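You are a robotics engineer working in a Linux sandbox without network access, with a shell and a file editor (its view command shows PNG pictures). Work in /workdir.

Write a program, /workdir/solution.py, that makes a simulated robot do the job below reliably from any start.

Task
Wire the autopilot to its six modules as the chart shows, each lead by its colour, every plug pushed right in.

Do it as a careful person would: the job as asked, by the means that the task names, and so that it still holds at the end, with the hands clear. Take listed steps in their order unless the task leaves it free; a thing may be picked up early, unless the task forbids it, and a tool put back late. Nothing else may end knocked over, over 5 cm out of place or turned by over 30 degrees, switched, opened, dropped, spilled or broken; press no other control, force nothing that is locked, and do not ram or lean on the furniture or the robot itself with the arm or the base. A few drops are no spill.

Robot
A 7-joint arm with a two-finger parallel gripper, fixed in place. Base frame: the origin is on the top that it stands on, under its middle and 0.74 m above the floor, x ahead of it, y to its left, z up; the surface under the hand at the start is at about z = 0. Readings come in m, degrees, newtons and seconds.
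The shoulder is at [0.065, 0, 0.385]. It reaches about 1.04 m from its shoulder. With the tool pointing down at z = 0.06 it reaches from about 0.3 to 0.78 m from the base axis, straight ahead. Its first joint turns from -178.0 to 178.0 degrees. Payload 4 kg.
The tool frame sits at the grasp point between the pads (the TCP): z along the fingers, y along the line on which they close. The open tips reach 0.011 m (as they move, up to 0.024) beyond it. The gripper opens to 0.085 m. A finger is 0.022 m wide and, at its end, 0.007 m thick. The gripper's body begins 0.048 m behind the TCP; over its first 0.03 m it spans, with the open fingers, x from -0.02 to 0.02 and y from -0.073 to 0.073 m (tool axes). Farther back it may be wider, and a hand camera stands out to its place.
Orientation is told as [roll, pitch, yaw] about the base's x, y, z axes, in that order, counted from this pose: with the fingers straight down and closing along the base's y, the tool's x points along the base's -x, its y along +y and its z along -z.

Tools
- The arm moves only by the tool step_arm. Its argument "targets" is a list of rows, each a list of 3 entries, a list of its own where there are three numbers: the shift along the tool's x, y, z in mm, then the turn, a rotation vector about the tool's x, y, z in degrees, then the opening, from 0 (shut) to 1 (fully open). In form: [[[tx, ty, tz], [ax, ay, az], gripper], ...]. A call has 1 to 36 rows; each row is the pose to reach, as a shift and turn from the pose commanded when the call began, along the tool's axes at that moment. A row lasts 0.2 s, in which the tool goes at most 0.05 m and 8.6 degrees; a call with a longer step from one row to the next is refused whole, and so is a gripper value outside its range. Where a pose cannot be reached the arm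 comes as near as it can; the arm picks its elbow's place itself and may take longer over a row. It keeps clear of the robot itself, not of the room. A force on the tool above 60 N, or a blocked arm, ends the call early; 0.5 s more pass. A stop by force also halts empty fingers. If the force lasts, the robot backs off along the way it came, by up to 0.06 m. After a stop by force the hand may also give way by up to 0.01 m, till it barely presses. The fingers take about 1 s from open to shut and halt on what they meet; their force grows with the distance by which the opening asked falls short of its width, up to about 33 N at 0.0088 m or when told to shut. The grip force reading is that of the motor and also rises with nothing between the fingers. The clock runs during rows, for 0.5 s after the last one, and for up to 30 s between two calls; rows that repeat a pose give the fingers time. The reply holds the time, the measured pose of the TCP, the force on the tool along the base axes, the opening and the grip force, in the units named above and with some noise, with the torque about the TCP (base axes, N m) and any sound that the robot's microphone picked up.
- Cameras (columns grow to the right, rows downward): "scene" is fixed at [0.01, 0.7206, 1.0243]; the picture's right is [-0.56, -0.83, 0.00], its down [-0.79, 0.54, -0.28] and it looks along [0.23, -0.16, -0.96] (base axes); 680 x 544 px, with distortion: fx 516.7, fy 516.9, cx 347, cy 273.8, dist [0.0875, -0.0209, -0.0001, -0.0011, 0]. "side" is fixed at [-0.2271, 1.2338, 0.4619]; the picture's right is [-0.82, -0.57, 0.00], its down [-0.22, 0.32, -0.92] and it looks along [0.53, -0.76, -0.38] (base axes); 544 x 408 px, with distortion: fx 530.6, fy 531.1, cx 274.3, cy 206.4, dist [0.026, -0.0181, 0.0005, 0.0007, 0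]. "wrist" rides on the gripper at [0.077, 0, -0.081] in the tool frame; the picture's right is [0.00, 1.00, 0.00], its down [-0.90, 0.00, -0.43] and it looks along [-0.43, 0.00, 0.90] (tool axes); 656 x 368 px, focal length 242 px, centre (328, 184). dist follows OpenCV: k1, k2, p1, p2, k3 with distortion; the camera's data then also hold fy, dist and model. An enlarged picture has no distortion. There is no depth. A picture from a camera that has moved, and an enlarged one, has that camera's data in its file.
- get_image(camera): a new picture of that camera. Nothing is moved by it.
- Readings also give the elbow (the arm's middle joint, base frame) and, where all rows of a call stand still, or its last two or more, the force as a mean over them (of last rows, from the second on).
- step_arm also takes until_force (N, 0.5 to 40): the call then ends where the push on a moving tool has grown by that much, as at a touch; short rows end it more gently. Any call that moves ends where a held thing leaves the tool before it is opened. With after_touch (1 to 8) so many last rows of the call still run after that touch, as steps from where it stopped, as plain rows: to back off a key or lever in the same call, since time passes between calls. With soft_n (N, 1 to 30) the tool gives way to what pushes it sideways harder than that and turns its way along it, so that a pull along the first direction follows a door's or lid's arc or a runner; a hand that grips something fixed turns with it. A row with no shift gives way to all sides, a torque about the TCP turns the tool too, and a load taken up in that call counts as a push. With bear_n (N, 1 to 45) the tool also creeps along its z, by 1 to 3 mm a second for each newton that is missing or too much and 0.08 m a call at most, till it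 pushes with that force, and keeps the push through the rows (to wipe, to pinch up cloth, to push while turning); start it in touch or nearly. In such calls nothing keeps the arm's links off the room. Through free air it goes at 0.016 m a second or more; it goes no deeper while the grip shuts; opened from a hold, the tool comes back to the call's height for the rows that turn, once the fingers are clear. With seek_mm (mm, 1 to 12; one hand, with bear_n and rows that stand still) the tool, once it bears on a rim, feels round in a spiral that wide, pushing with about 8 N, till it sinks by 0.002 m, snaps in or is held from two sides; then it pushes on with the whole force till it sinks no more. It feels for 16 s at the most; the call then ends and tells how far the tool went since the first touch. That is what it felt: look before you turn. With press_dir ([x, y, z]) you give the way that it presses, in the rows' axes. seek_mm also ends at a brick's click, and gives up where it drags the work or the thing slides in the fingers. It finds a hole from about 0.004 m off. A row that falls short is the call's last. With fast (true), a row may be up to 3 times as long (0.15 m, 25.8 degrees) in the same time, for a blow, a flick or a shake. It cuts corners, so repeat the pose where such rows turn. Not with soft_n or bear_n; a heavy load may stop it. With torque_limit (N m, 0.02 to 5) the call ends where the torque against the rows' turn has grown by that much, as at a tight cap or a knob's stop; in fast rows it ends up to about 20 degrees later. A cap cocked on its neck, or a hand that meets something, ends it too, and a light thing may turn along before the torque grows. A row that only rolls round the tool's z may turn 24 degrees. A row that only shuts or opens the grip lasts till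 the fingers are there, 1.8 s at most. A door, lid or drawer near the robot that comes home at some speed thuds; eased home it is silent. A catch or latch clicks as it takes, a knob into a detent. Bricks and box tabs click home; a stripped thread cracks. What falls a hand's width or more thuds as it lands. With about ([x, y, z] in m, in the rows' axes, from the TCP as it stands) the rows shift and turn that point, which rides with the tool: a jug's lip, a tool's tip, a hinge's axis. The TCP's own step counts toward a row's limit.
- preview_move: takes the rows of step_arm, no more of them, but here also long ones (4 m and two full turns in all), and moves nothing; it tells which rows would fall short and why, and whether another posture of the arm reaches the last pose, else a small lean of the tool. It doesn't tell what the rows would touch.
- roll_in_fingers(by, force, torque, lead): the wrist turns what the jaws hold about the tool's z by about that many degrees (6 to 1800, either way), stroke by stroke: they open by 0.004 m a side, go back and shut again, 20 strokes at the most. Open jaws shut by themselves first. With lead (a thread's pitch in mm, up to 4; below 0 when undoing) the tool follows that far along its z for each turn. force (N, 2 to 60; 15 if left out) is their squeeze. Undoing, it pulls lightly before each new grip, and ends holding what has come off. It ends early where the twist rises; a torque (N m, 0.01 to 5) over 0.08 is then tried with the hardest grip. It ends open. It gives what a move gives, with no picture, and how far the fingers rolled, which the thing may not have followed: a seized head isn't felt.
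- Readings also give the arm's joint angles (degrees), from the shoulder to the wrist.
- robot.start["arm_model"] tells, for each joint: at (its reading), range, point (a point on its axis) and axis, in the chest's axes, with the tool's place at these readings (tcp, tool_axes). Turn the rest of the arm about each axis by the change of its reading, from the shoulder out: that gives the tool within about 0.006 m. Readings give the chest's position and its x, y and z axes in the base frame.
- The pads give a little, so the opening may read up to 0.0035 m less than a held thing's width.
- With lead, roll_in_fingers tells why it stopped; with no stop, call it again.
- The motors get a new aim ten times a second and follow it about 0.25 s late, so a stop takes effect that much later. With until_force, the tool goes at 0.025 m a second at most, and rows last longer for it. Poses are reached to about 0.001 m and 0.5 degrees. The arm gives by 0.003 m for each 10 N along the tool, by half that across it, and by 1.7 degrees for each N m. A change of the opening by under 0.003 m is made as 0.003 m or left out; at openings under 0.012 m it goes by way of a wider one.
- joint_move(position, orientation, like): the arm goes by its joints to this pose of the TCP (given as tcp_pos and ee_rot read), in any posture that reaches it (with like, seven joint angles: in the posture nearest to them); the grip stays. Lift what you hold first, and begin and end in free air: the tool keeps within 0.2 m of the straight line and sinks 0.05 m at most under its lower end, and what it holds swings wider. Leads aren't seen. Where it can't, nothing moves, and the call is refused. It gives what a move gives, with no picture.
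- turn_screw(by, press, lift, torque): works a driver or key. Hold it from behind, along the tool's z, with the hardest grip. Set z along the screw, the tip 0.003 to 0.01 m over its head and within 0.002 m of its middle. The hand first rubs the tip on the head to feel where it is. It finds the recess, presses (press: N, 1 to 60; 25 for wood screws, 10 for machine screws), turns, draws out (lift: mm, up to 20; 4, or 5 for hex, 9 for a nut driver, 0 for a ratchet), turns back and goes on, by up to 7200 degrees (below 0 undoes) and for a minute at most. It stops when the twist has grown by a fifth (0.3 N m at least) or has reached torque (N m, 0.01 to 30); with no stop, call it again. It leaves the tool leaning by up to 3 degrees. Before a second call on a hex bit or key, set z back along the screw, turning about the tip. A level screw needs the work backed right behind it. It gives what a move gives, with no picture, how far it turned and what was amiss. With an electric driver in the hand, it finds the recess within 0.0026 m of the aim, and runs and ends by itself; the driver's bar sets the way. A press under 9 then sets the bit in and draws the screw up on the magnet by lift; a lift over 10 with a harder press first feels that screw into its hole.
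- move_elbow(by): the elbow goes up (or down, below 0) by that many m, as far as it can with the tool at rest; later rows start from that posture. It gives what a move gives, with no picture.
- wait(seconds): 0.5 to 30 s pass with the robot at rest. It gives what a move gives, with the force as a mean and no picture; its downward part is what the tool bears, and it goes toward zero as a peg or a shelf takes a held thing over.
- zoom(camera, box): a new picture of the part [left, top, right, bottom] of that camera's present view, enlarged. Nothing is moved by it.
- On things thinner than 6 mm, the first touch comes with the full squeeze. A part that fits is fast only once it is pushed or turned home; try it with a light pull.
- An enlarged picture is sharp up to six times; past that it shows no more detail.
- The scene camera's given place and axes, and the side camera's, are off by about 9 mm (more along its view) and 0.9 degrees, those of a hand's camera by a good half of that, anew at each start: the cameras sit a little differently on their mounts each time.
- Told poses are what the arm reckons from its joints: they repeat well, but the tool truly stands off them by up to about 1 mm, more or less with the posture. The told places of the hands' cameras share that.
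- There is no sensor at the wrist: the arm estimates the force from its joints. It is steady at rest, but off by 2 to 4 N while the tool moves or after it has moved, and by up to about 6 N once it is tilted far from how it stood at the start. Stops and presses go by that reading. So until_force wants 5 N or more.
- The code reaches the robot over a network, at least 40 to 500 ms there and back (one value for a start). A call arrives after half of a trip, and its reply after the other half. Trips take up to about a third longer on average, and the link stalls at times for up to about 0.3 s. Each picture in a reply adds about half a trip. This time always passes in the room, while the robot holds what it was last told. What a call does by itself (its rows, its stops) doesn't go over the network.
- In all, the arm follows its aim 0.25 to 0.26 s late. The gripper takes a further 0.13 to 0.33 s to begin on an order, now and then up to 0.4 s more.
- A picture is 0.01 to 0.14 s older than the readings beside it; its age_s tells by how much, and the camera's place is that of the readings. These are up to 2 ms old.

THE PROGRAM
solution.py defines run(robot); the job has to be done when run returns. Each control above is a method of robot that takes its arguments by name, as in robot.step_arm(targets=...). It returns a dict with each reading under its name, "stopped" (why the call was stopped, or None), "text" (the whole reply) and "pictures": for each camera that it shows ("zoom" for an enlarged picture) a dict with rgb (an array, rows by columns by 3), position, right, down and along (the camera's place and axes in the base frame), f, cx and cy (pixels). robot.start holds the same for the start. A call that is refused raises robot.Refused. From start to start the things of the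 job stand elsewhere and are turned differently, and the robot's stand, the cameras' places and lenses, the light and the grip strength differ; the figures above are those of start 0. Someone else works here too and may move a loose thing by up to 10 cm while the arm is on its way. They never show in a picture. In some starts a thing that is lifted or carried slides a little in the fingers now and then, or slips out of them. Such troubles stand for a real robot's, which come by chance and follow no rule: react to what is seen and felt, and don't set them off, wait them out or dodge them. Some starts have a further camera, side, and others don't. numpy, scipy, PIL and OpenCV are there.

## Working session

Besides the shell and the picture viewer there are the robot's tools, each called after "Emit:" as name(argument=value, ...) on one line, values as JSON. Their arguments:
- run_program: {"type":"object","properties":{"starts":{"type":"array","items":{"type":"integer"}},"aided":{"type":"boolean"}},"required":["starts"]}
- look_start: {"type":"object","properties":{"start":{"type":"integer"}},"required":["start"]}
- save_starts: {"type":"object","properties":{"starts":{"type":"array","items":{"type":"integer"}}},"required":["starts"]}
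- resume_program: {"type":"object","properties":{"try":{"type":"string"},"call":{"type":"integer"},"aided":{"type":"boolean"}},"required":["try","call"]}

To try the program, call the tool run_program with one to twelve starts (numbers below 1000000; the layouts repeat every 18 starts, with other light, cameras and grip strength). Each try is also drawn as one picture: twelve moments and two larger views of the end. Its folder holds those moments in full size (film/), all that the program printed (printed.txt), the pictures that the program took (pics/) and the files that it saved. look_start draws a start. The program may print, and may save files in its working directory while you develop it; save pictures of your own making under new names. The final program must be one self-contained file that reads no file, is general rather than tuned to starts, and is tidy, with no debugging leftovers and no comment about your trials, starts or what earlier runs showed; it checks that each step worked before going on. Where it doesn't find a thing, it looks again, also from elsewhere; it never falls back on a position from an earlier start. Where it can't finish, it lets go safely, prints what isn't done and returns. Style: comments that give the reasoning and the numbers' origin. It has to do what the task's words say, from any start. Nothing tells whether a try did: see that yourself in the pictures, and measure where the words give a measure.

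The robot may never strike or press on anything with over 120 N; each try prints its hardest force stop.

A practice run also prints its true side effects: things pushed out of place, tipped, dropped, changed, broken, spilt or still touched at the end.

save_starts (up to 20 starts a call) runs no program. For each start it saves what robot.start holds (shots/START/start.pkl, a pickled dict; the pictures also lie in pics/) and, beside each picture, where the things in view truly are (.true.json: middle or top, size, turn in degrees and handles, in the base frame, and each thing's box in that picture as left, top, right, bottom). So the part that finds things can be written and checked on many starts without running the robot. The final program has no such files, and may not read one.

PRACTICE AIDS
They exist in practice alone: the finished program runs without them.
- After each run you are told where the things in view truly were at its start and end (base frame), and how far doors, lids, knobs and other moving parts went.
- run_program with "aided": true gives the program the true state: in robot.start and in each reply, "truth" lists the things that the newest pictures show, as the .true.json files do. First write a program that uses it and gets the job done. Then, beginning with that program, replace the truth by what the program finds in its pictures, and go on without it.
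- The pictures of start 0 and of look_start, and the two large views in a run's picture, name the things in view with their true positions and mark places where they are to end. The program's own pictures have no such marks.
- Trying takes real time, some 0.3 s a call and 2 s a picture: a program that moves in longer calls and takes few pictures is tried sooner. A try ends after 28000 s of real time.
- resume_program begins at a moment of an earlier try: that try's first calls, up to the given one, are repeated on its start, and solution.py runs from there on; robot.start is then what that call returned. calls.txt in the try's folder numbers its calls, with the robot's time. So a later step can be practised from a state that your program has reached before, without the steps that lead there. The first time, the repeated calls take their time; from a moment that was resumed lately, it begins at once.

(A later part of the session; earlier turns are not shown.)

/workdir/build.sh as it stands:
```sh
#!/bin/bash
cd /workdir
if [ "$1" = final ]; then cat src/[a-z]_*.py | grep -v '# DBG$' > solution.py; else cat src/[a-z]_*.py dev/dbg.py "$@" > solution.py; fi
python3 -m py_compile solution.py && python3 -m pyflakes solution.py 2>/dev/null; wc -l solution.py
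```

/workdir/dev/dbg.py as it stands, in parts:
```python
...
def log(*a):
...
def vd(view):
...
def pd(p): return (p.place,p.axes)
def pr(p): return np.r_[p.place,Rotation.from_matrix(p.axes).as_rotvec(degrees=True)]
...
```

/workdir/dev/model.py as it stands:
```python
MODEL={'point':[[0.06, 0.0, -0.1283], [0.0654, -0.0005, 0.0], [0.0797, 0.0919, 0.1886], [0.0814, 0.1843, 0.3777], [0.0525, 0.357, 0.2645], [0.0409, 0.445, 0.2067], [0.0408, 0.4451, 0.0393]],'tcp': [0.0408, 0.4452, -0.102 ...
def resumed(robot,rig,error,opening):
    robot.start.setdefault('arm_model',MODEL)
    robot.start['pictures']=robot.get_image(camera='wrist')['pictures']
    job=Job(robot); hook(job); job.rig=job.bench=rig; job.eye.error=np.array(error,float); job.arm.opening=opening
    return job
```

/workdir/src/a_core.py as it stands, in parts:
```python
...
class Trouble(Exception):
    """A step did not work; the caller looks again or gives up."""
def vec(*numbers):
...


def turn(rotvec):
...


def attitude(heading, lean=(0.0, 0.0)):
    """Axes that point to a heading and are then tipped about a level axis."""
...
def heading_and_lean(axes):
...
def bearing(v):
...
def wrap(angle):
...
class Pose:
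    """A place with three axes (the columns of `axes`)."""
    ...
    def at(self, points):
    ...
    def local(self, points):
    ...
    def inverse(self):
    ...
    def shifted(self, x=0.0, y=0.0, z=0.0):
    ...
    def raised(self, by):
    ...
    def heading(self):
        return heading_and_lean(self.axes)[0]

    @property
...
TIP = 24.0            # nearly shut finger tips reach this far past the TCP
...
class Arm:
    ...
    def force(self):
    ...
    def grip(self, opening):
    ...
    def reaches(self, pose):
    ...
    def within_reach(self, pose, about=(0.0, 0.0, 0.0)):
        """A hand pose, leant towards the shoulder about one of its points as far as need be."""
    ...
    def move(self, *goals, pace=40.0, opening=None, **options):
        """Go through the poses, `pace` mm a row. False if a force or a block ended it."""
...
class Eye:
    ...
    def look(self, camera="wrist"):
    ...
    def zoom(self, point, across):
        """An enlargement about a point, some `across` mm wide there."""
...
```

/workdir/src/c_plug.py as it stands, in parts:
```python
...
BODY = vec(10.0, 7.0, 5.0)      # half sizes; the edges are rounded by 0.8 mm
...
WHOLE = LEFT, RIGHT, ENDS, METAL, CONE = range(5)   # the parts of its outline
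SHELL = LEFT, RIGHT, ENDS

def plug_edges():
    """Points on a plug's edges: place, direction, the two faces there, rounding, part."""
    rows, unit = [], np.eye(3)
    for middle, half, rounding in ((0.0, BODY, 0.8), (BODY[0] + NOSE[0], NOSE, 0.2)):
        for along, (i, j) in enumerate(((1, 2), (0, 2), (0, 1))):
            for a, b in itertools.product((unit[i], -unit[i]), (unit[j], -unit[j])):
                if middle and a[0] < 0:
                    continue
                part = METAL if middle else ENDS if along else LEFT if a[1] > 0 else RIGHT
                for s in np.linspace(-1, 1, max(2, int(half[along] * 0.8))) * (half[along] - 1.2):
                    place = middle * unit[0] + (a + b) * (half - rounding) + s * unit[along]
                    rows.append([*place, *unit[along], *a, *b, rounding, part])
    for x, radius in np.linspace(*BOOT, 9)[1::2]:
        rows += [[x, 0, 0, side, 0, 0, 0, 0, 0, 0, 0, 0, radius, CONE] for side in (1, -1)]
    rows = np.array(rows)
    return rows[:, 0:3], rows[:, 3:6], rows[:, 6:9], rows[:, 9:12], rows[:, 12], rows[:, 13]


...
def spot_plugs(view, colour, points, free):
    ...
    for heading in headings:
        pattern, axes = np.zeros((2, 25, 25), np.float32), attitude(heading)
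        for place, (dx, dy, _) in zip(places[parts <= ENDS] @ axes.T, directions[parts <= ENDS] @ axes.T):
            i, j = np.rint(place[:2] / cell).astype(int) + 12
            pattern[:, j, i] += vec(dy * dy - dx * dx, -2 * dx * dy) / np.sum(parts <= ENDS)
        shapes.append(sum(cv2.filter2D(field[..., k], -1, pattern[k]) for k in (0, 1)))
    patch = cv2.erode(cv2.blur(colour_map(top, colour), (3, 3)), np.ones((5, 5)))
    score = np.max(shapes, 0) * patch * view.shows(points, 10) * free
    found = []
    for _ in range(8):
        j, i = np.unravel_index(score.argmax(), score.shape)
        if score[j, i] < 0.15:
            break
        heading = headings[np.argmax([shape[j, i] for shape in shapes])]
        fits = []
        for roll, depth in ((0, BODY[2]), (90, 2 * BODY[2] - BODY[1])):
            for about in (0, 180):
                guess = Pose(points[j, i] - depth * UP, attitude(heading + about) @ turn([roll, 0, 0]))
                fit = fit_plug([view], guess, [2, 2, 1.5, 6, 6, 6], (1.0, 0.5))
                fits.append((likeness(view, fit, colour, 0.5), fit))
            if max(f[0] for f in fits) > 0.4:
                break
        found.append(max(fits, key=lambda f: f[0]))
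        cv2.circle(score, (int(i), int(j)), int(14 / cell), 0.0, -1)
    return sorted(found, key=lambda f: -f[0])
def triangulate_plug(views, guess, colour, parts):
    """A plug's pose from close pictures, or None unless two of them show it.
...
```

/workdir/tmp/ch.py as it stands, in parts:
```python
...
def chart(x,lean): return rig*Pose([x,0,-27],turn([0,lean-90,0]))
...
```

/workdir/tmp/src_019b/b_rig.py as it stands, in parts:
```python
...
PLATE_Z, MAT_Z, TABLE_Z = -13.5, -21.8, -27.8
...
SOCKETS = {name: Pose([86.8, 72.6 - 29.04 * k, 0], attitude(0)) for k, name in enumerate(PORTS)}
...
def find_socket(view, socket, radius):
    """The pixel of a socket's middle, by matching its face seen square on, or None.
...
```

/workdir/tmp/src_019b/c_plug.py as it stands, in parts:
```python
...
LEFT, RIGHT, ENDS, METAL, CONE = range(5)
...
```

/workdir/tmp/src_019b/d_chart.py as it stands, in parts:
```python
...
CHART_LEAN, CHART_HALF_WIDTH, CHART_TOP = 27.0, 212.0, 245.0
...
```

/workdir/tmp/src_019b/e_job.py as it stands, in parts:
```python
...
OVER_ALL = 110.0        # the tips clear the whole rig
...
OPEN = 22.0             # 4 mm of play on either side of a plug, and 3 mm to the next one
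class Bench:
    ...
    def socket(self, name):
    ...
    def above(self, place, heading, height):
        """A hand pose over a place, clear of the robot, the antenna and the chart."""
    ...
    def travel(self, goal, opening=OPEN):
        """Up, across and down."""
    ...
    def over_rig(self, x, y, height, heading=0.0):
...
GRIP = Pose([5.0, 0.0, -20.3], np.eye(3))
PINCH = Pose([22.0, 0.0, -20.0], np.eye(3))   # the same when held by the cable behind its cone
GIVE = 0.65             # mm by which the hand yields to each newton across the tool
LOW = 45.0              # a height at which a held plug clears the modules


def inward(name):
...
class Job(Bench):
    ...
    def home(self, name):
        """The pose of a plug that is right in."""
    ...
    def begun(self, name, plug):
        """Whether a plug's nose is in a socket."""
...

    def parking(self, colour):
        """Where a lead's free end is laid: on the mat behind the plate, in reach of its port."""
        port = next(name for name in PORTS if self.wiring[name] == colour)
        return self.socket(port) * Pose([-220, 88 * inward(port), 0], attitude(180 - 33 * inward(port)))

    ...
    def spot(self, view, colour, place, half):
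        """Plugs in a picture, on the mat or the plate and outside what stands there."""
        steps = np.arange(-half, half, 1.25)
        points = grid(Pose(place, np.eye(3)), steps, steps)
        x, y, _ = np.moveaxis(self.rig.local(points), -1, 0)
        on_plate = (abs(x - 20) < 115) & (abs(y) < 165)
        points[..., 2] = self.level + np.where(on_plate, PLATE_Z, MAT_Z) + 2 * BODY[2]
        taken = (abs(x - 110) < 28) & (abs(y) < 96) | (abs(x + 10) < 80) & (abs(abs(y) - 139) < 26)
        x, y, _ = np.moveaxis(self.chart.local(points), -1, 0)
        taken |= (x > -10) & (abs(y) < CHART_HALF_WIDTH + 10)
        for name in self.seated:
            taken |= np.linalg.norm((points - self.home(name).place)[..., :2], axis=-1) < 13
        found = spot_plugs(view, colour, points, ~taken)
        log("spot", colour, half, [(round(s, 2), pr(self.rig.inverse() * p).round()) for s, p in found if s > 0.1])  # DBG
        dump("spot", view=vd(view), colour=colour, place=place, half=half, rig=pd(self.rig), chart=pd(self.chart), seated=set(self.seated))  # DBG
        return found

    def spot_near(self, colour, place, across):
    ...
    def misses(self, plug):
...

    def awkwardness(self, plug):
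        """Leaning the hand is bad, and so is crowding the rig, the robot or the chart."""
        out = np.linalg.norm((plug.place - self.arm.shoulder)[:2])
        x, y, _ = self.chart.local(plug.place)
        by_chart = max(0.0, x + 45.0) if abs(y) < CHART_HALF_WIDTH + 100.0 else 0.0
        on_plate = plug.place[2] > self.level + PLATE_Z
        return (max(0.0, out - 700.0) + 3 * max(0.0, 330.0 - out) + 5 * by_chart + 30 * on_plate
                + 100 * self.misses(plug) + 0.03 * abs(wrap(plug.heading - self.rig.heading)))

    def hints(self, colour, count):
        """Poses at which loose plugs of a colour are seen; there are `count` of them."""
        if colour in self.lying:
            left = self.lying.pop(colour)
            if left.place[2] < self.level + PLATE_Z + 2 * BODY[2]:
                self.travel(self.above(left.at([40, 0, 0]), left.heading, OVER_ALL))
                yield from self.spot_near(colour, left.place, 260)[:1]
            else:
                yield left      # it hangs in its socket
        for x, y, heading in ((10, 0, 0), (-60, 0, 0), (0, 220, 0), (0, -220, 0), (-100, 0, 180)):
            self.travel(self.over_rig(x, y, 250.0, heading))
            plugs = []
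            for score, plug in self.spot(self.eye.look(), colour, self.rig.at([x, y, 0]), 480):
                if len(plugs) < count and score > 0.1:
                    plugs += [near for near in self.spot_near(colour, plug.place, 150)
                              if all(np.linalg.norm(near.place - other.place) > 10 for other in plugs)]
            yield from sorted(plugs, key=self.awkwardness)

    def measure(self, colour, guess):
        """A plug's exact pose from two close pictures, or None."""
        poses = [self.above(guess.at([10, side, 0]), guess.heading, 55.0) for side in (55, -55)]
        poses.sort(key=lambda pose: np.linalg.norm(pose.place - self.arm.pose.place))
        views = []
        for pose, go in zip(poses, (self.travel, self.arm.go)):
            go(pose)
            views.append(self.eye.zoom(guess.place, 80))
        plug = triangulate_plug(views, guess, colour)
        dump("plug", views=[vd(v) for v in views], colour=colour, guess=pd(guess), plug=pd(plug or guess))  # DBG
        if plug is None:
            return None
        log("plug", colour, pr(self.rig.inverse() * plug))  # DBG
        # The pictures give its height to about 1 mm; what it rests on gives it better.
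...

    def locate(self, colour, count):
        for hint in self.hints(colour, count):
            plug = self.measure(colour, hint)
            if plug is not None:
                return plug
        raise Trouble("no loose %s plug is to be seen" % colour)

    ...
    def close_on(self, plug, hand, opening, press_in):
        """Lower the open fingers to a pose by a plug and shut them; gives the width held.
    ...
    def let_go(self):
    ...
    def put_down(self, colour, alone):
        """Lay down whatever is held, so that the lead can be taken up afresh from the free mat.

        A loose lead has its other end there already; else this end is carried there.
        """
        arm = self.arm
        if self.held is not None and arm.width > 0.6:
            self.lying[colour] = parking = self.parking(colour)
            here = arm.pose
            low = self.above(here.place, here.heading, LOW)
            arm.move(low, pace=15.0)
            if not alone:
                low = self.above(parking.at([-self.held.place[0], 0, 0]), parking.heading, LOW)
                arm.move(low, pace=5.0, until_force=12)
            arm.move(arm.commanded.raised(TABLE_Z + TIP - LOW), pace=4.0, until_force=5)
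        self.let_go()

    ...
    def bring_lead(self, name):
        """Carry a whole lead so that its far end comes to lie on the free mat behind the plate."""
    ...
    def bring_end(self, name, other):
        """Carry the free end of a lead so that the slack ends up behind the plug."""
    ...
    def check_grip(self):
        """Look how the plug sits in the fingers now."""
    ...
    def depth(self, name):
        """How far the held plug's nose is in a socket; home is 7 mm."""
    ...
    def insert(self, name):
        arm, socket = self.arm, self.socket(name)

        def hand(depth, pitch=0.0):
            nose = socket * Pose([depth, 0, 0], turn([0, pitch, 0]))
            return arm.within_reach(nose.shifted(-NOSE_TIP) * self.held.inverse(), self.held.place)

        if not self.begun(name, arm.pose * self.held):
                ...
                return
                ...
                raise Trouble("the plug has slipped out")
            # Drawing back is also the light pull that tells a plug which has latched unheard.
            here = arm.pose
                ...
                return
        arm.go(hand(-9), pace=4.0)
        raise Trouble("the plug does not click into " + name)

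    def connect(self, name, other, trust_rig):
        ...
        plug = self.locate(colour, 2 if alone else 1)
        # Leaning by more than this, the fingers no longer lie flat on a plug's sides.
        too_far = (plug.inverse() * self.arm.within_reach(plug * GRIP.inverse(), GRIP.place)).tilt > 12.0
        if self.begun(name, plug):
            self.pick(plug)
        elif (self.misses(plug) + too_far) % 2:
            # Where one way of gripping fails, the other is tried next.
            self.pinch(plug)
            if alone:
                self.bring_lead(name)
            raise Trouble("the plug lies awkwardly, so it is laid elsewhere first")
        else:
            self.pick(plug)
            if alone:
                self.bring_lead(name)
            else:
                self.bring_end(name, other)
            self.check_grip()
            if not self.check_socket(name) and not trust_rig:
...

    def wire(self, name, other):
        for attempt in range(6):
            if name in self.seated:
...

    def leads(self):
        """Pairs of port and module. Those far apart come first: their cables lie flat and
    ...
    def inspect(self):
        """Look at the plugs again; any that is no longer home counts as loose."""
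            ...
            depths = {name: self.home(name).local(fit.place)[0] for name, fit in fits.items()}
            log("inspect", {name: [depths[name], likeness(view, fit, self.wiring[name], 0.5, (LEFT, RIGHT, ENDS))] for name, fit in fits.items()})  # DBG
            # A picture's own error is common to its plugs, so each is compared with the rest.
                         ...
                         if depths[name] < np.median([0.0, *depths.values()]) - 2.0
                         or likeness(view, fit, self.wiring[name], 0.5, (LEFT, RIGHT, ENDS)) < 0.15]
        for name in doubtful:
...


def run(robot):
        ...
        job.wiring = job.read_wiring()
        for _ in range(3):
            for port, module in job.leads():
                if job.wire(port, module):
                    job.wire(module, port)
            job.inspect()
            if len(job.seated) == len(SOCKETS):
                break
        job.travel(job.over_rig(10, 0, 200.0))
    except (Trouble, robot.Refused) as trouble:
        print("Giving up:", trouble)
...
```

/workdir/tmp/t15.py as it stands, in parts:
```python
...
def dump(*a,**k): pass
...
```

View /workdir/tmp/m.png

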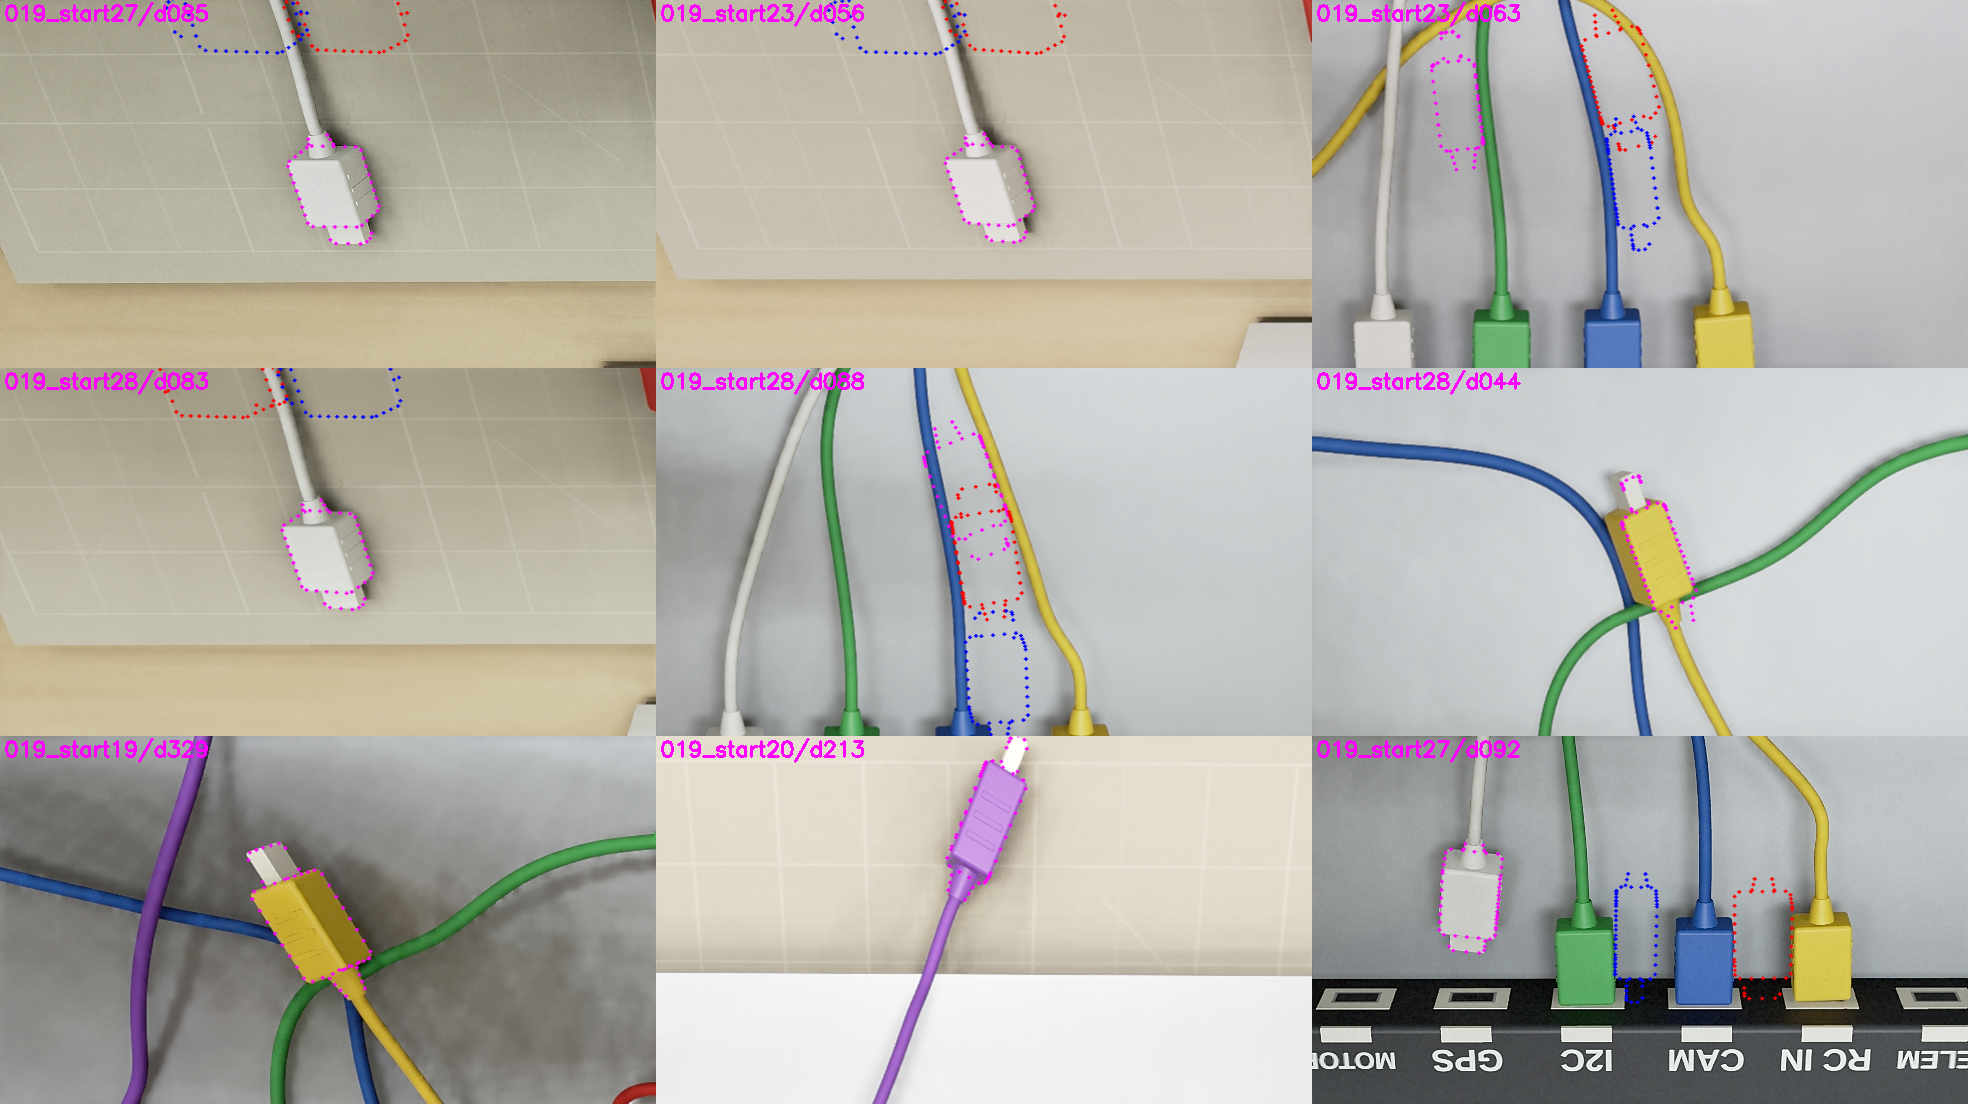

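```bash
cd /workdir && ls runs/019_start27 | grep -E 'd0(7[89]|8[0-6])' | tr '\n' ' '; awk '$1>600 && $1<735' runs/019_start27/log.txt | cut -c1-260
```

```text
d078_spot.pkl d079_spot.pkl d080_spot.pkl d081_plug.pkl d082_held.pkl d083_aim.pkl d084_trouble.pkl d085_plug.pkl d086_spot.pkl  600.5 grip 14.00 lean 0.12 [  5.2   0.2 -20.4   0.2   0.    0. ] [-1.   0.8  1.2]
 612.3 held w 14.00 [  5.2   0.  -20.4   0.2   0.    0. ] -> [  5.7  -0.  -20.4   0.2   0.    0. ] 0.55
 612.3    shifts GPS port {GPS port:[-0.1  0.1], MOTOR:[-0.1  0.2]}
 625.6 push GPS port True False [91.  23.8 59.8] [-3.1 -0.6  1.1] 14.00
 629.1 push GPS port False False [111.3  23.9  59.7] [-2.4  0.9  0.6] 14.00
 668.9 push GPS port True False [4.6 0.5 1. ] [-5.2 -1.8  0.2] 14.00
 671.7 push GPS port False False [4.9 0.5 0.7] [-2.8 -1.3 -1.8] 14.00
 682.3 push GPS port True False [5.2 0.8 1. ] [ 3.3  0.4 -1.2] 14.00
 685.7 push GPS port False False [5.1 0.7 1. ] [-2.  -0.3 -0.1] 14.00
 689.1 TROUBLE GPS port the plug does not click into GPS port
 698.0 coarse [284.8 386.   30.    0.    0.    0.2] 0.70
 707.4    likeness [0.01, 0.04]
 715.7 spot white 480 [[0.32, [ 68. -45.  -9.  -1.  -0.  -8.]], [0.31, [   3.  -26.   -8.   -2.   -1. -175.]], [0.18, [ 338. -280.  -17.   -1.   -1.  -28.]], [0.17, [74. 28. -9.  3.  0.  3.]], [0.17, [74. -1. -8.  1.  0.  1.]]]
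 715.7 spot white 75.00 [[0.25, [ 67. -44.  -8.  -3.   2.  -6.]], [0.17, [75. 29. -8.  2.  3.  2.]], [0.17, [75. -1. -8. -1. -2.  0.]], [0.16, [ 27. -27.  -9.  -4.   0.   6.]]]
 715.7 spot white 75.00 [[0.25, [   1.  -28.   -8.   -1.   -5. -180.]], [0.19, [ 30. -27.  -8.  -2.  -0.   6.]]]
 715.7 spot white 75.00 [[0.15, [ 291. -229.  -17.   -2.    2.  -24.]], [0.14, [ 380. -326.  -17.    1.    1.  -48.]], [0.12, [ 394. -341.  -16.    1.    1.  -47.]]]
 715.7 spot white 75.00 [[0.25, [ 67. -44.  -8.  -3.   2.  -7.]], [0.16, [74. -1. -8. -2. -2.  2.]], [0.16, [75. 29. -8.  2.  1.  1.]], [0.11, [ 78.  62.  -9.   4.   3. -87.]]]
 715.7 spot white 75.00 [[0.25, [ 67. -44.  -9.  -4.   1.  -7.]], [0.19, [75. 29. -8.  2.  2.  1.]], [0.16, [75. -1. -8. -1. -2.  0.]], [0.11, [ 78.  62.  -8.   4.   4. -87.]], [0.10, [ 29. -51.  -8.  -2.   3.  81.]]]
 732.0    likeness [0.16, 0.52]
 732.0 plug white [ 63.7 -42.4  -8.4   1.2  15.9  -7.7]
```

```bash
cd /workdir && python3 - <<'EOF'
def sub(f,a,b):
    s=open(f).read(); assert s.count(a)==1,(f,a,s.count(a)); open(f,'w').write(s.replace(a,b))
def between(f,a,b,new):
    s=open(f).read(); i=s.index(a); j=s.index(b,i); open(f,'w').write(s[:i]+new+s[j:])
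f='src/e_job.py'
sub(f,'''    def parking(self, colour):''','''    def in_socket(self, plug):
        return any(self.begun(name, plug) for name in SOCKETS)

    def on_plate(self, points):
        x, y, _ = np.moveaxis(self.rig.local(points), -1, 0)
        return (abs(x - 20) < 115) & (abs(y) < 165)

    def parking(self, colour):''')
between(f,'''        x, y, _ = np.moveaxis(self.rig.local(points), -1, 0)
        on_plate = (abs(x - 20)''','''        x, y, _ = np.moveaxis(self.chart.local(points), -1, 0)''','''        points[..., 2] = self.level + np.where(self.on_plate(points), PLATE_Z, MAT_Z) + 2 * BODY[2]
        x, y, _ = np.moveaxis(self.rig.local(points), -1, 0)
        taken = (abs(x - 110) < 28) & (abs(y) < 96) | (abs(x + 10) < 80) & (abs(abs(y) - 139) < 26)
        # The mat, and the 130 mm round it to which a lead may have been moved or may reach.
        taken |= (abs(x + 35) > 295) | (abs(y) > 480)
''')
between(f,'''    def awkwardness(self, plug):''','''    def locate(self, colour, count):''','''    def awkwardness(self, plug):
        """Leaning the hand is bad, and so is crowding the rig, the robot or the chart."""
        out = np.linalg.norm((plug.place - self.arm.shoulder)[:2])
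        x, y, _ = self.chart.local(plug.place)
        by_chart = max(0.0, x + 45.0) if abs(y) < CHART_HALF_WIDTH + 100.0 else 0.0
        return (max(0.0, out - 700.0) + 3 * max(0.0, 330.0 - out) + 5 * by_chart
                + 30 * self.on_plate(plug.place) + 3 * max(0.0, plug.tilt - 12.0)
                + 100 * self.misses(plug) + 0.03 * abs(wrap(plug.heading - self.rig.heading)))

    def hints(self, colour, count):
        """Poses at which loose plugs of a colour are seen; there are `count` of them."""
        left = self.lying.pop(colour, None)
        if left is not None and self.in_socket(left):
            yield left
        if left is not None:
            self.travel(self.above(left.at([40, 0, 0]), left.heading, OVER_ALL))
            yield from self.spot_near(colour, left.place, 260)[:1]
        for x, y, heading in ((10, 0, 0), (-60, 0, 0), (0, 220, 0), (0, -220, 0), (-100, 0, 180)):
            self.travel(self.over_rig(x, y, 250.0, heading))
            plugs = {}
            for score, plug in self.spot(self.eye.look(), colour, self.rig.at([x, y, 0]), 480):
                if sum(near_score > SURE for near_score in plugs.values()) < count and score > 0.1:
                    ...
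            yield from sorted(plugs, key=self.awkwardness)

    def measure(self, colour, guess):
        """A plug's exact pose from two close pictures, or None; a third may stand in for one."""
        poses = [self.above(guess.at([10, 0, 0]) + attitude(guess.heading)[:, 1] * side, guess.heading, 55.0)
                 for side in (55, -55, 0)]
        poses[:2] = sorted(poses[:2], key=lambda pose: np.linalg.norm(pose.place - self.arm.pose.place))
        views, plug = [], None
        for pose, go in zip(poses, (self.travel, self.arm.go, self.arm.go)):
            if plug is None:
                go(pose)
                views.append(self.eye.zoom(guess.place, 80))
                if len(views) > 1:
                    plug = triangulate_plug(views, guess, colour, SHELL if self.in_socket(guess) else WHOLE)
        dump("plug", views=[vd(v) for v in views], colour=colour, guess=pd(guess), plug=pd(plug or guess))  # DBG
        if plug is None:
            return None
        log("plug", colour, pr(self.rig.inverse() * plug), plug.tilt)  # DBG
        # The pictures give its height to about 1 mm; what it rests on gives it better.
        ray = plug.place - np.mean([view.camera.place for view in views], 0)
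        for ground in (self.level + MAT_Z, self.level + PLATE_Z):
            if abs(ground - underside(plug)) < 2.2:
                return Pose(plug.place + ray * (ground - underside(plug)) / ray[2], plug.axes)
        return plug

''')
EOF
grep -n "spot_near\|def " src/e_job.py
```

```text
16:    def __init__(self, robot):
25:    def socket(self, name):
28:    def above(self, place, heading, height):
41:    def travel(self, goal, opening=OPEN):
52:    def over_rig(self, x, y, height, heading=0.0):
55:    def rig_guesses(self):
69:    def find_rig(self):
87:    def survey(self):
128:    def feel_plate(self):
138:    def read_wiring(self):
162:def inward(name):
168:    def __init__(self, robot):
176:    def home(self, name):
180:    def begun(self, name, plug):
185:    def in_socket(self, plug):
188:    def on_plate(self, points):
192:    def parking(self, colour):
199:    def spot(self, view, colour, place, half):
217:    def spot_near(self, colour, place, across):
223:    def misses(self, plug):
226:    def awkwardness(self, plug):
235:    def hints(self, colour, count):
242:            yield from self.spot_near(colour, left.place, 260)[:1]
251:    def measure(self, colour, guess):
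274:    def locate(self, colour, count):
283:    def close_on(self, plug, hand, opening, press_in):
303:    def pick(self, plug):
311:    def pinch(self, plug):
320:    def let_go(self):
326:    def put_down(self, colour, alone):
345:    def bring_lead(self, name):
361:    def bring_end(self, name, other):
375:    def check_grip(self):
392:    def check_socket(self, name):
409:    def push(self, name, feel):
429:    def depth(self, name):
433:    def insert(self, name):
436:        def hand(depth, pitch=0.0):
460:    def connect(self, name, other, trust_rig):
489:    def wire(self, name, other):
504:    def leads(self):
511:    def inspect(self):
540:def run(robot):
```

```bash
cd /workdir && python3 - <<'EOF'
def sub(f,a,b):
    s=open(f).read(); assert s.count(a)==1,(f,a,s.count(a)); open(f,'w').write(s.replace(a,b))
def between(f,a,b,new):
    s=open(f).read(); i=s.index(a); j=s.index(b,i); open(f,'w').write(s[:i]+new+s[j:])
sub('src/a_core.py','''        return heading_and_lean(self.axes)[0]
''','''        return bearing(self.axes[:, 0])

    @property
    def upright(self):
        return Pose(self.place, attitude(self.heading))
''')
sub('src/c_plug.py','''def plug_edges():''','''def underside(plug):
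    """The height of a plug's lowest point."""
    return plug.place[2] - abs(plug.axes[2]) @ (BODY - 0.8) - 0.8


def plug_edges():''')
f='src/e_job.py'
sub(f,'''        for name in self.seated:
            taken |= np.linalg.norm((points - self.home(name).place)[..., :2], axis=-1) < 13
''','''        for name in self.seated:
            if self.wiring[name] == colour:
                taken |= np.linalg.norm((points - self.home(name).place)[..., :2], axis=-1) < 13
''')
between(f,'''    def spot_near(self''','''    def misses(self''','''    def spot_near(self, colour, place, across):
        place = vec(*place[:2], self.level + MAT_Z + BODY[2])
        found = self.spot(self.eye.zoom(place, across), colour, place, across / 2)
        return [(score, plug) for score, plug in found if score > 0.25]

''')
sub(f,'''            yield from self.spot_near(colour, left.place, 260)[:1]
''','''            yield from (plug for _, plug in self.spot_near(colour, left.place, 260)[:1])
''')
between(f,'''            plugs = {}
''','''    def measure(self''','''            found = []
            for score, plug in self.spot(self.eye.look(), colour, self.rig.at([x, y, 0]), 480):
                if score > 0.1 and sum(seen[0] > SURE for seen in found) < count:
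                    found += [near for near in self.spot_near(colour, plug.place, 150)
                              if all(np.linalg.norm(near[1].place - seen[1].place) > 10 for seen in found)]
            found.sort(key=lambda seen: self.awkwardness(seen[1]) + 1000 * max(0.0, SURE - seen[0]))
            yield from (plug for _, plug in found)

''')
sub(f,'''        poses = [self.above(guess.at([10, 0, 0]) + attitude(guess.heading)[:, 1] * side, guess.heading, 55.0)
                 for side in (55, -55, 0)]
''','''        poses = [self.above(guess.upright.at([10, side, 0]), guess.heading, 55.0) for side in (55, -55, 0)]
''')
sub(f,'''            if plug is not None:
                return plug
        raise Trouble("no loose''','''            if plug is not None and not any(self.begun(name, plug) for name in self.seated):
                return plug
        raise Trouble("no loose''')
sub(f,'''LOW = 45.0              # a height at which a held plug clears the modules
''','''LOW = 45.0              # a height at which a held plug clears the modules
SURE = 0.35             # in an enlargement a plug's likeness is up to 0.7, bare plate's up to 0.3
''')
between(f,'''    def close_on(self''','''    def let_go(self''','''    def close_on(self, plug, hand, opening, press_in):
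        """Lower the open fingers to a pose by a plug and shut them: the width and pose held.

        A leaning hand meets the ground with one finger first, which may go `press_in` mm
        deeper: it rises again in closing, and the other stays low on the plug. Where
        something stops the fingers sooner, they shut there.
        """
        arm = self.arm
        lowest = min(hand.at([x, y * (opening / 2 + 7), -TIP])[2] for x in (-11, 11) for y in (-1, 1))
        hand = hand.shifted(z=max(0.0, underside(plug) - press_in - lowest))
        self.missed.append(plug.place)
        arm.go(hand.shifted(z=50), hand.shifted(z=22), opening=opening, pace=25.0)
        if arm.move(hand.shifted(z=3), pace=4.0, until_force=8):
            arm.move(hand, pace=3.0)
        elif hand.local(arm.pose.place)[2] > 6.0:
            raise Trouble("there is no room for the fingers beside the plug")
        held = arm.pose.inverse() * plug
        width = arm.grip(0.0)
        log("grip", width, "lean", hand.tilt, pr(held), arm.force)  # DBG
        return width, Pose(held.place * [1, 0, 1], turn(held.rotvec * [1, 1, 0]))

    def gripping(self, plug):
        """The hand's pose for a plug; on the plate the tips stay above the cables there."""
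        held = GRIP.raised(-2.0 * self.on_plate(plug.place))
        return self.arm.within_reach(plug * held.inverse(), held.place)

    def pick(self, plug):
        """Grip a plug by its sides."""
        width, held = self.close_on(plug, self.gripping(plug), OPEN, 1.5)
        # Held askew by a leaning hand, the 14 mm body reads up to 2 mm wider.
        if not 12.0 < width < 16.5:
            raise Trouble("the fingers did not close on the plug's sides")
        self.held, self.missed = held, []

    def pinch(self, plug):
        """Grip a plug by its cable, which works at any lean or roll."""
        cable = Pose(plug.at([-PINCH.place[0], 0, 0]), attitude(plug.heading))
        hand = self.arm.within_reach(cable.raised(-PINCH.place[2] - 1.0), [0, 0, PINCH.place[2]])
        width, _ = self.close_on(plug, hand, 14.0, 0.5)
        # The pads sink round the cable, which then reads 1.1 to 2.4 mm.
        if not 0.6 < width < 7.0:
            raise Trouble("the fingers did not close on the cable")
        self.held, self.missed = PINCH, []

    def tip_over(self, plug):
        """Topple a plug that lies on its side, with a finger that rises as it sweeps across."""
        hand = plug.upright.raised(underside(plug) + BODY[1] + TIP - plug.place[2])
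        side = -1 if plug.axes[:, 2] @ hand.axes[:, 1] > 0 else 1
        self.missed.append(plug.place)
        self.arm.go(hand.raised(40), hand.raised(15), opening=OPEN, pace=25.0)
        if self.arm.move(hand, pace=4.0, until_force=8):
            self.arm.move(hand.shifted(0, 19 * side, 6), pace=3.0, until_force=8)

    def way_to_take(self, plug):
        """The best way of dealing with a loose plug that has not just failed."""
        if plug.tilt > 28.0:
            # Following the plug, the gripper's body would come down on the rig.
            has_room = not self.on_plate(plug.place) and self.arm.reaches(plug.upright.raised(TIP))
            ways = [self.tip_over, self.pinch] if has_room else [self.pinch]
        elif (plug.inverse() * self.gripping(plug)).tilt > 10.0:
            # At the edge of the arm's reach the fingers don't lie flat on a plug's sides.
            ways = [self.pinch, self.pick]
        else:
            ways = [self.pick, self.pinch]
        return ways[self.misses(plug) % len(ways)]

''')
between(f,'''        if self.held is not None and arm.width > 0.6:''','''            self.lying[colour] = parking = self''','''        if self.held is not None:
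            self.lying[colour] = arm.pose * self.held
        if self.held is not None and arm.width > 0.6 and not self.in_socket(self.lying[colour]):
''')
between(f,'''        # Leaning by more than this, the fingers''','''            self.check_grip()''','''        if self.begun(name, plug):
            self.pick(plug)
        else:
            take = self.way_to_take(plug)
            take(plug)
            if take == self.tip_over:
                self.lying[colour] = plug.upright
            elif alone:
                self.bring_lead(name)
            if take != self.pick:
                raise Trouble("the plug lies awkwardly, so it is laid afresh first")
            if not alone:
                self.bring_end(name, other)
''')
sub(f,'for attempt in range(6):','for attempt in range(8):')
sub(f,'(LEFT, RIGHT, ENDS)) < 0.15]','SHELL) < 0.15]')
sub(f,'0.5, (LEFT, RIGHT, ENDS))] for name','0.5, SHELL)] for name')
EOF
cat > dev/e7.py <<'EOF'
def run(robot):
    job=resumed(robot,Pose([283.1,508.6,30.7],attitude(2.2)),[-0.2,-2.6,1.2,0.4,0.2,-0.1],22)
    job.level=30.7; job.chart=job.rig.shifted(188,-16,-27.8); job.calibrated=True
    job.wiring={'TELEM':'red','MODEM':'red','RC IN':'yellow','RECEIVER':'yellow','CAM':'blue','CAMERA':'blue','I2C':'green','RANGE':'green','GPS port':'white','GPS':'white','MOTOR':'purple','ESC':'purple'}
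    arm=job.arm
    for name in ('CAM','GPS'):
        colour=job.wiring[name]; way=job.socket(name).axes[:,0]
        plug=job.measure(colour,job.home(name)); print(name,'seen',pr(job.home(name).inverse()*plug))
        job.pick(plug); print('depth',job.depth(name),arm.force@job.socket(name).axes)
        for f in (8,12,16,20,25):
            here=arm.pose
            ok=arm.move(Pose(here.place-(4+GIVE*f+job.depth(name))*way,here.axes),pace=1.5,until_force=f)
            print(f,ok,'depth %.2f'%job.depth(name),arm.force@job.socket(name).axes,arm.reading.get('heard'),arm.width)
            if ok or job.depth(name)<0: break
            arm.move(here,pace=3); print('  back %.2f'%job.depth(name),arm.force@job.socket(name).axes,arm.reading.get('heard'))
        job.check_grip()
        job.insert(name); job.let_go()
        plug=job.measure(colour,job.home(name)); print(name,'seen',pr(job.home(name).inverse()*plug))
EOF
./build.sh dev/model.py dev/e7.py
```

```text
1392 solution.py
```

Emit:
resume_program(try="017_start0", call=197)

```text
start 0: the program ran to its end; ended at 435 s after 45 calls; force stops 0; side effects: none; picture: runs/023_start0/film.png
truly, at the start (base frame, m): red signal lead middle [0.272, 0.828, 0.011]; red plug middle [0.391, 0.833, 0.014], turned 92.0 degrees; red plug middle [0.152, 0.825, 0.014], turned 92.0 degrees; yellow signal lead middle [0.291, 0.294, 0.011]; yellow plug middle [0.41, 0.298, 0.014], turned 92.0 degrees; yellow plug middle [0.171, 0.29, 0.014], turned 92.0 degrees; blue signal lead middle [0.275, 0.723, 0.011]; blue plug middle [0.395, 0.728, 0.014], turned 92.0 degrees; blue plug middle [0.156, 0.72, 0.014], turned 92.0 degrees; green signal lead middle [0.294, 0.189, 0.011]; green plug middle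 [0.414, 0.193, 0.014], turned 92.0 degrees; green plug middle [0.175, 0.185, 0.014], turned 92.0 degrees; white signal lead middle [0.292, 0.242, 0.011]; white plug middle [0.412, 0.246, 0.014], turned 92.0 degrees; white plug middle [0.173, 0.238, 0.014], turned 92.0 degrees; purple signal lead middle [0.274, 0.776, 0.011]
truly, at the end (base frame, m): red signal lead middle [0.272, 0.829, 0.011]; red plug middle [0.391, 0.833, 0.014], turned 92.0 degrees; red plug middle [0.152, 0.825, 0.014], turned 92.0 degrees; yellow signal lead middle [0.304, 0.495, 0.025]; yellow plug middle [0.362, 0.556, 0.031], turned 92.0 degrees; yellow plug middle [0.333, 0.399, 0.031], turned -178.0 degrees; blue signal lead middle [0.262, 0.49, 0.023]; blue plug middle [0.223, 0.396, 0.031], turned 2.0 degrees; blue plug middle [0.363, 0.527, 0.031], turned -88.0 degrees; green signal lead middle [0.263, 0.524, 0.025]; green plug middle [0.364, 0.498, 0.031], turned 93.0 degrees; green plug middle [0.215, 0.618, 0.031], turned 2.0 degrees; white signal lead middle [0.306, 0.52, 0.027]; white plug middle [0.365, 0.469, 0.031], turned 92.0 degrees; white plug middle [0.324, 0.622, 0.031], turned 2.0 degrees; purple signal lead middle [0.274, 0.776, 0.011]
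CAM seen [ 0.7  0.3  0.3 -1.1 -1.2 -0.3]
depth 7.402565877380577 [-0.6  0.3  1.8]
8 False depth 4.80 [0.3 0.9 1.5] None 14.0
  back 4.87 [-4.2  0.2  0.7] None
12 True depth -7.97 [1.4 1.2 1.2] pop 14.0
CAM seen [ 0.7 -0.1 -0.1 -0.4  1.  -0.2]
GPS seen [ 0.8 -0.6  0.1 -1.3  4.1 -1.8]
depth 7.592224067769605 [ 0.7 -0.5  2.6]
8 True depth -8.48 [ 1.7  0.5 -0.7] pop 14.0
GPS seen [ 0.3 -0.7  0.7 -0.4  4.1 -1. ]
```

```bash
cd /workdir && cut -c1-250 runs/023_start0/moves.txt | sed -n 6,22p | sed 's/q \[[^]]*\]//'; cat runs/023_start0/log.txt | cut -c1-200
```

```text
 371.8  0.8s  1 rows miss [-0.1  0.1  0.7] at [354.4 526.8  53.9] h 1.9 t 1.5 F [-0.5 -0.1  0.7] w 22.0   
 373.4  1.6s  1 rows miss [-0.4  0.2 -0. ] at [354.1 526.9  53.3] h 1.9 t 1.5 F [-0.6  0.2  1.8] w 14.0   
 375.6  2.2s 12 rows miss [13.8 -0.3 -0.5] at [351.3 526.   52.8] h 1.7 t 1.8 F [0.3 0.9 1.5] w 14.0   stopped in row 8: the force on the tool changed by as much as was asked; the commanded pose now lies on the row's li
 376.5  0.9s  1 rows miss [-2.3 -1.  -0.1] at [351.8 525.9  53.2] h 2.3 t 1.1 F [-4.2  0.   0.7] w 14.0   
 379.5  3.0s 12 rows miss [3.7 0.3 0.1] at [338.8 525.6  53.3] h 2.2 t 1.3 F [1.4 1.3 1.2] w 14.0  pop 
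 381.0  1.5s  2 rows miss [-0.1  0.3  0.3] at [340.5 525.6  59. ] h 2.2 t 0.3 F [-1.5 -0.3  0.3] w 14.0   
 382.0  1.0s  2 rows miss [-0.   0.2 -0.8] at [342.2 525.6  52.5] h 2.1 t 1.0 F [-1.7 -1.   1.5] w 14.0   
 387.2  5.2s  3 rows miss [13.5  0.6  0.9] at [355.7 526.1  53.9] h 2.1 t 1.7 F [-9.5  0.3  1.5] w 14.0  snap stopped in row 3: it sank and bears again, or is held from two sides; the commanded pose is now the measured 
 388.0  0.8s  1 rows miss [ 4.   0.1 -0.1] at [355.5 526.   53.8] h 2.1 t 1.3 F [ 2.6  2.2 -0.4] w 14.0   
 390.0  2.0s  1 rows miss [-0.2  0.4  0.1] at [355.3 526.4  53.9] h 2.1 t 1.3 F [-1.9  2.   0.7] w 21.6   
 391.4  1.4s  4 rows miss [-3.6 -0.4 -0.3] at [352.7 526.   98.6] h 2.0 t 1.3 F [-0.1 -0.1 -0.8] w 22.0   
 393.2  1.8s  6 rows miss [-0.8  0.4 -0.1] at [366.4 581.8  85.6] h 2.1 t 0.4 F [ 0.2 -0.9  1.2] w 22.0   
 394.9  1.7s  3 rows miss [0.6 0.1 0.2] at [372.  471.6  85.9] h 2.2 t 0.1 F [-0.6  0.6  0.9] w 22.0   
 401.0  6.1s 23 rows miss [ 0.3 -0.1  0. ] at [376.3 569.3 140.7] h -164.6 t 0.0 F [-0.1 -0.7 -0.3] w 22.0   
 404.6  3.6s 15 rows miss [ 0.3  0.1 -0.6] at [378.8 630.1  85.1] h 92.3 t 0.1 F [0.8 1.1 1.8] w 22.0   
 406.1  1.5s  3 rows miss [-0.1 -1.   1.1] at [268.5 624.7 113.8] h 92.3 t 0.2 F [-0.2  1.2  1. ] w 22.0   
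 412.1  6.0s  5 rows miss [-0.3  0.1  0.5] at [323.2 616.9  75.8] h 90.4 t 4.3 F [ 0.9 -0.4  0.5] w 22.0   
 365.8    likeness 0.74 0 0
 365.8 plug blue [77.5 14.8  0.3 -1.1 -1.2 -0.3] 1.63
 373.4 grip 14.00 lean 1.63 [  5.2  -0.1 -23.   -0.   -0.2  -0. ] [-0.6  0.2  1.8]
 379.5 held w 14.00 [  5.2  -0.  -23.   -0.   -0.2   0. ] -> [  6.7   0.  -23.   -1.5  -0.2  -0. ] 0.64
 388.0 push CAM True True [ 9.3  0.  -0.4] [ 2.7  2.1 -0.4] 14.00
 394.9    likeness 0.78 0 0
 394.9 plug blue [77.5 14.5 -0.1 -0.4  1.  -0.2] 1.05
 406.1    likeness 0.60 -7 0
 406.1 plug white [ 45.6 108.4   0.1  -4.2   2.2  88.1] 4.30
 415.8 grip 14.00 lean 4.30 [  5.1  -0.8 -22.2  -0.3  -0.1  -0.1] [0.5 0.7 2.6]
 418.8 held w 14.00 [  5.1  -0.  -22.2  -0.3  -0.1   0. ] -> [  5.8  -0.  -22.2   1.2  -3.1   0. ] 0.38
 427.6 push GPS True True [ 8.6 -0.8 -0.8] [ 5.6 -2.8 -3.3] 14.00
 434.7    likeness 0.64 -7 0
 434.7 plug white [ 45.7 107.9   0.7  -3.5   3.   88.9] 4.14
```

```bash
cd /workdir && python3 - <<'EOF'
def sub(f,a,b):
    s=open(f).read(); assert s.count(a)==1,(f,a,s.count(a)); open(f,'w').write(s.replace(a,b))
def between(f,a,b,new):
    s=open(f).read(); i=s.index(a); j=s.index(b,i); open(f,'w').write(s[:i]+new+s[j:])
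f='src/e_job.py'
between(f,'''            # Drawing back is also the light pull''','''        arm.go(hand(-9), pace=4.0)''','''            # Only the click counts. The latch lets go at about 8 N, so this frees it in any case.
            here = arm.pose
            arm.move(Pose(here.place - (self.depth(name) + 4.0) * socket.axes[:, 0], here.axes),
                     pace=1.5, until_force=20)
''')
between(f,'''    def inspect(self):''','''def run(robot):''','''    def inspect(self):
        """Measure each plug again, as a snagged cable may have drawn it out."""
        # Round the plate: along the left modules, the ports and the right modules.
        for name in sorted(self.seated, key=lambda name: -bearing(SOCKETS[name].place)):
            colour, home = self.wiring[name], self.home(name)
            plug = self.measure(colour, home)
            if plug is None:
                # It is either hidden by cables or gone; then its socket shows empty.
                self.travel(self.above(home.place, home.heading, 80.0))
                if find_socket(self.eye.zoom(home.place, 110), self.socket(name), 7.0) is not None:
                    self.seated.remove(name)
            elif home.local(plug.place)[0] < -1.2:
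                self.seated.remove(name)
                self.lying[colour] = plug
            log("inspect", name, plug and pr(home.inverse() * plug), name in self.seated)  # DBG


''')
EOF
grep -n "t=\|TROUBLE\|plug yellow" runs/019_start20/log.txt | head; awk '{print}' runs/019_start20/calls.txt | awk '$0 ~ /39[0-9]\./ || $0 ~ /40[0-9]\./' | head -20; ls shots/20; head -20 runs/019_start20/log.txt | cut -c1-220
```

```text
62: 317.0 plug yellow [ 116.8 -214.8  -17.    -0.2   -0.1   -0.3]
73: 404.2 plug yellow [ -45.4    8.1   -6.3  -12.1   -3.8 -160.9]
75: 410.8 TROUBLE RECEIVER the fingers did not close on the plug's sides
84: 442.9 TROUBLE RECEIVER no loose yellow plug is to be seen
94: 481.1 TROUBLE RECEIVER no loose yellow plug is to be seen
104: 520.5 TROUBLE RECEIVER no loose yellow plug is to be seen
113: 554.8 TROUBLE RECEIVER no loose yellow plug is to be seen
122: 588.8 TROUBLE RECEIVER no loose yellow plug is to be seen
196:1021.7 TROUBLE ESC there is no room for the fingers beside the plug
203:1050.6 TROUBLE ESC the fingers did not close on the cable
170 394.8 s step_arm
171 394.9 s get_image
172 396.8 s zoom
173 402.8 s step_arm
174 402.9 s zoom
175 404.2 s step_arm
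176 404.3 s zoom
177 406.8 s step_arm
178 408.4 s step_arm
179 409.4 s step_arm
662 1390.1 s zoom
663 1395.5 s step_arm
664 1396.7 s step_arm
665 1396.8 s get_image
666 1400.0 s step_arm
667 1401.4 s step_arm
668 1406.4 s step_arm
669 1407.6 s step_arm
670 1407.7 s get_image
671 1407.9 s get_image
pics
start.pkl
   1.8 coarse [302. 429.  30.   0.   0.  -2.] 0.65
   4.6 [TELEM, RC IN, CAM, I2C, GPS port] [297.7 433.3  34.7   0.    0.    0.6] [-0.1 -0.3  1.   0.   0.6  0.3]
   7.0 [RC IN, CAM, I2C, GPS port, MOTOR, RECEIVER] [296.4 433.6  35.5   0.    0.    0.6] [ 0.  -1.5 -0.2 -0.1  0.6  0.2]
   9.6 [TELEM, RC IN, CAM, I2C, GPS port, MOTOR] [295.7 433.8  34.9   0.    0.    0.7] [ 0.3 -0.7 -0.1  0.5  0.7  0.2]
  11.5 [CAM, I2C] [296.  434.3  34.8   0.    0.    0.7] [ 0.7 -0.6  0.2  0.5  0.7  0.2]
  14.9 [RECEIVER, ESC, CAMERA] [296.4 436.9  34.8   0.    0.    0.6] [ 3.3 -0.3  0.3  0.5  0.7  0.2]
  24.9 seam [ 0.1 -0. ] [-0.2 -0.1 -0.3  0.   0.1  0. ] [ 3.3 -0.3  0.3  0.5  0.7  0.2]
  24.9 rig [296.4 436.9  30.7   0.    0.    0.6] [ 3.3 -2.1  4.1  0.5  0.7  0.2] 30.70
  28.9 chart [174.   10.  -27.8   0.    0.    0. ] [red, yellow, blue, green, white, purple, white, red, green, yellow, purple, blue]
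  31.1 spot blue 480 [[0.42, [-117.  215.  -17.    3.   -2.  179.]], [0.36, [114. 213. -16.   3.  -1.   0.]], [0.24, [ 357.  262.  -17.   -5.    2. -157.]], [0.16, [ 308.  240.  -16.  -10.    0. -158.]], [0.15, [ 347.  2
  31.1 spot blue 75.00 [[0.68, [-116.  215.  -17.   -2.    5. -179.]]]
  31.1 spot blue 75.00 [[0.65, [116. 215. -17.   1.   1.   0.]]]
  42.9    likeness [0.70, 0.69]
  42.9 plug blue [-116.6  214.6  -17.3    0.5    0.2 -179.9]
  49.8 grip 13.90 lean 0.34 [  6.   -0.2 -20.   -0.1  -0.1   0.3] [ 0.2 -0.5  2.4]
  65.2 held w 13.90 [  6.   -0.  -20.   -0.1  -0.1   0. ] -> [  4.8  -0.  -20.   -0.1   2.9  -0. ] 0.47
  65.2    shifts CAM {RC IN:[0.  0.2], CAM:[0.  0.2]}
  78.4 push CAM True False [ 88.5 -24.1  59.9] [-2.2 -0.4  0.2] 13.90
  81.8 push CAM False False [108.5 -23.8  59.6] [-0.9 -2.9 -0.8] 13.90
 110.2 push CAM True True [5.2 0.2 0.6] [ 2.6 -0.1 -0.8] 13.90
```

```bash
cd /workdir && python3 - <<'EOF'
def sub(f,a,b):
    s=open(f).read(); assert s.count(a)==1,(f,a,s.count(a)); open(f,'w').write(s.replace(a,b))
f='src/e_job.py'
sub(f,'''        for _ in range(3):
            for port, module in job.leads():
                if job.wire(port, module):
                    job.wire(module, port)
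            job.inspect()
            if len(job.seated) == len(SOCKETS):
                break
        job.travel(job.over_rig(10, 0, 200.0))
''','''        job.wire_all()
''')
sub(f,'''

def run(robot):''','''
    def wire_all(self):
        for _ in range(3):
            for port, module in self.leads():
                if self.wire(port, module):
                    self.wire(module, port)
            self.inspect()
            if len(self.seated) == len(SOCKETS):
                break
        self.travel(self.over_rig(10, 0, 200.0))


def run(robot):''')
EOF
cat >> dev/model.py <<'EOF'
WIRING={'TELEM':'red','MODEM':'red','RC IN':'yellow','RECEIVER':'yellow','CAM':'blue','CAMERA':'blue','I2C':'green','RANGE':'green','GPS port':'white','GPS':'white','MOTOR':'purple','ESC':'purple'}
def taken_up(robot,rig,error,chart,seated,opening=22):
    job=resumed(robot,Pose(rig[:3],attitude(rig[3])),error,opening)
    job.level=rig[2]; job.chart=job.rig.shifted(*chart,-27.8); job.calibrated=True; job.wiring=WIRING; job.seated=set(seated)
    return job
EOF
cat > dev/e8.py <<'EOF'
def run(robot):
    job=taken_up(robot,[296.4,436.9,30.7,0.6],[3.3,-2.1,4.1,0.5,0.7,0.2],(174,10),['CAM','CAMERA','I2C','RANGE','RC IN'])
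    print(job.wire('RECEIVER','RC IN'))
    job.inspect(); print(job.seated)
EOF
./build.sh dev/model.py dev/e8.py
```

```text
1372 solution.py
```

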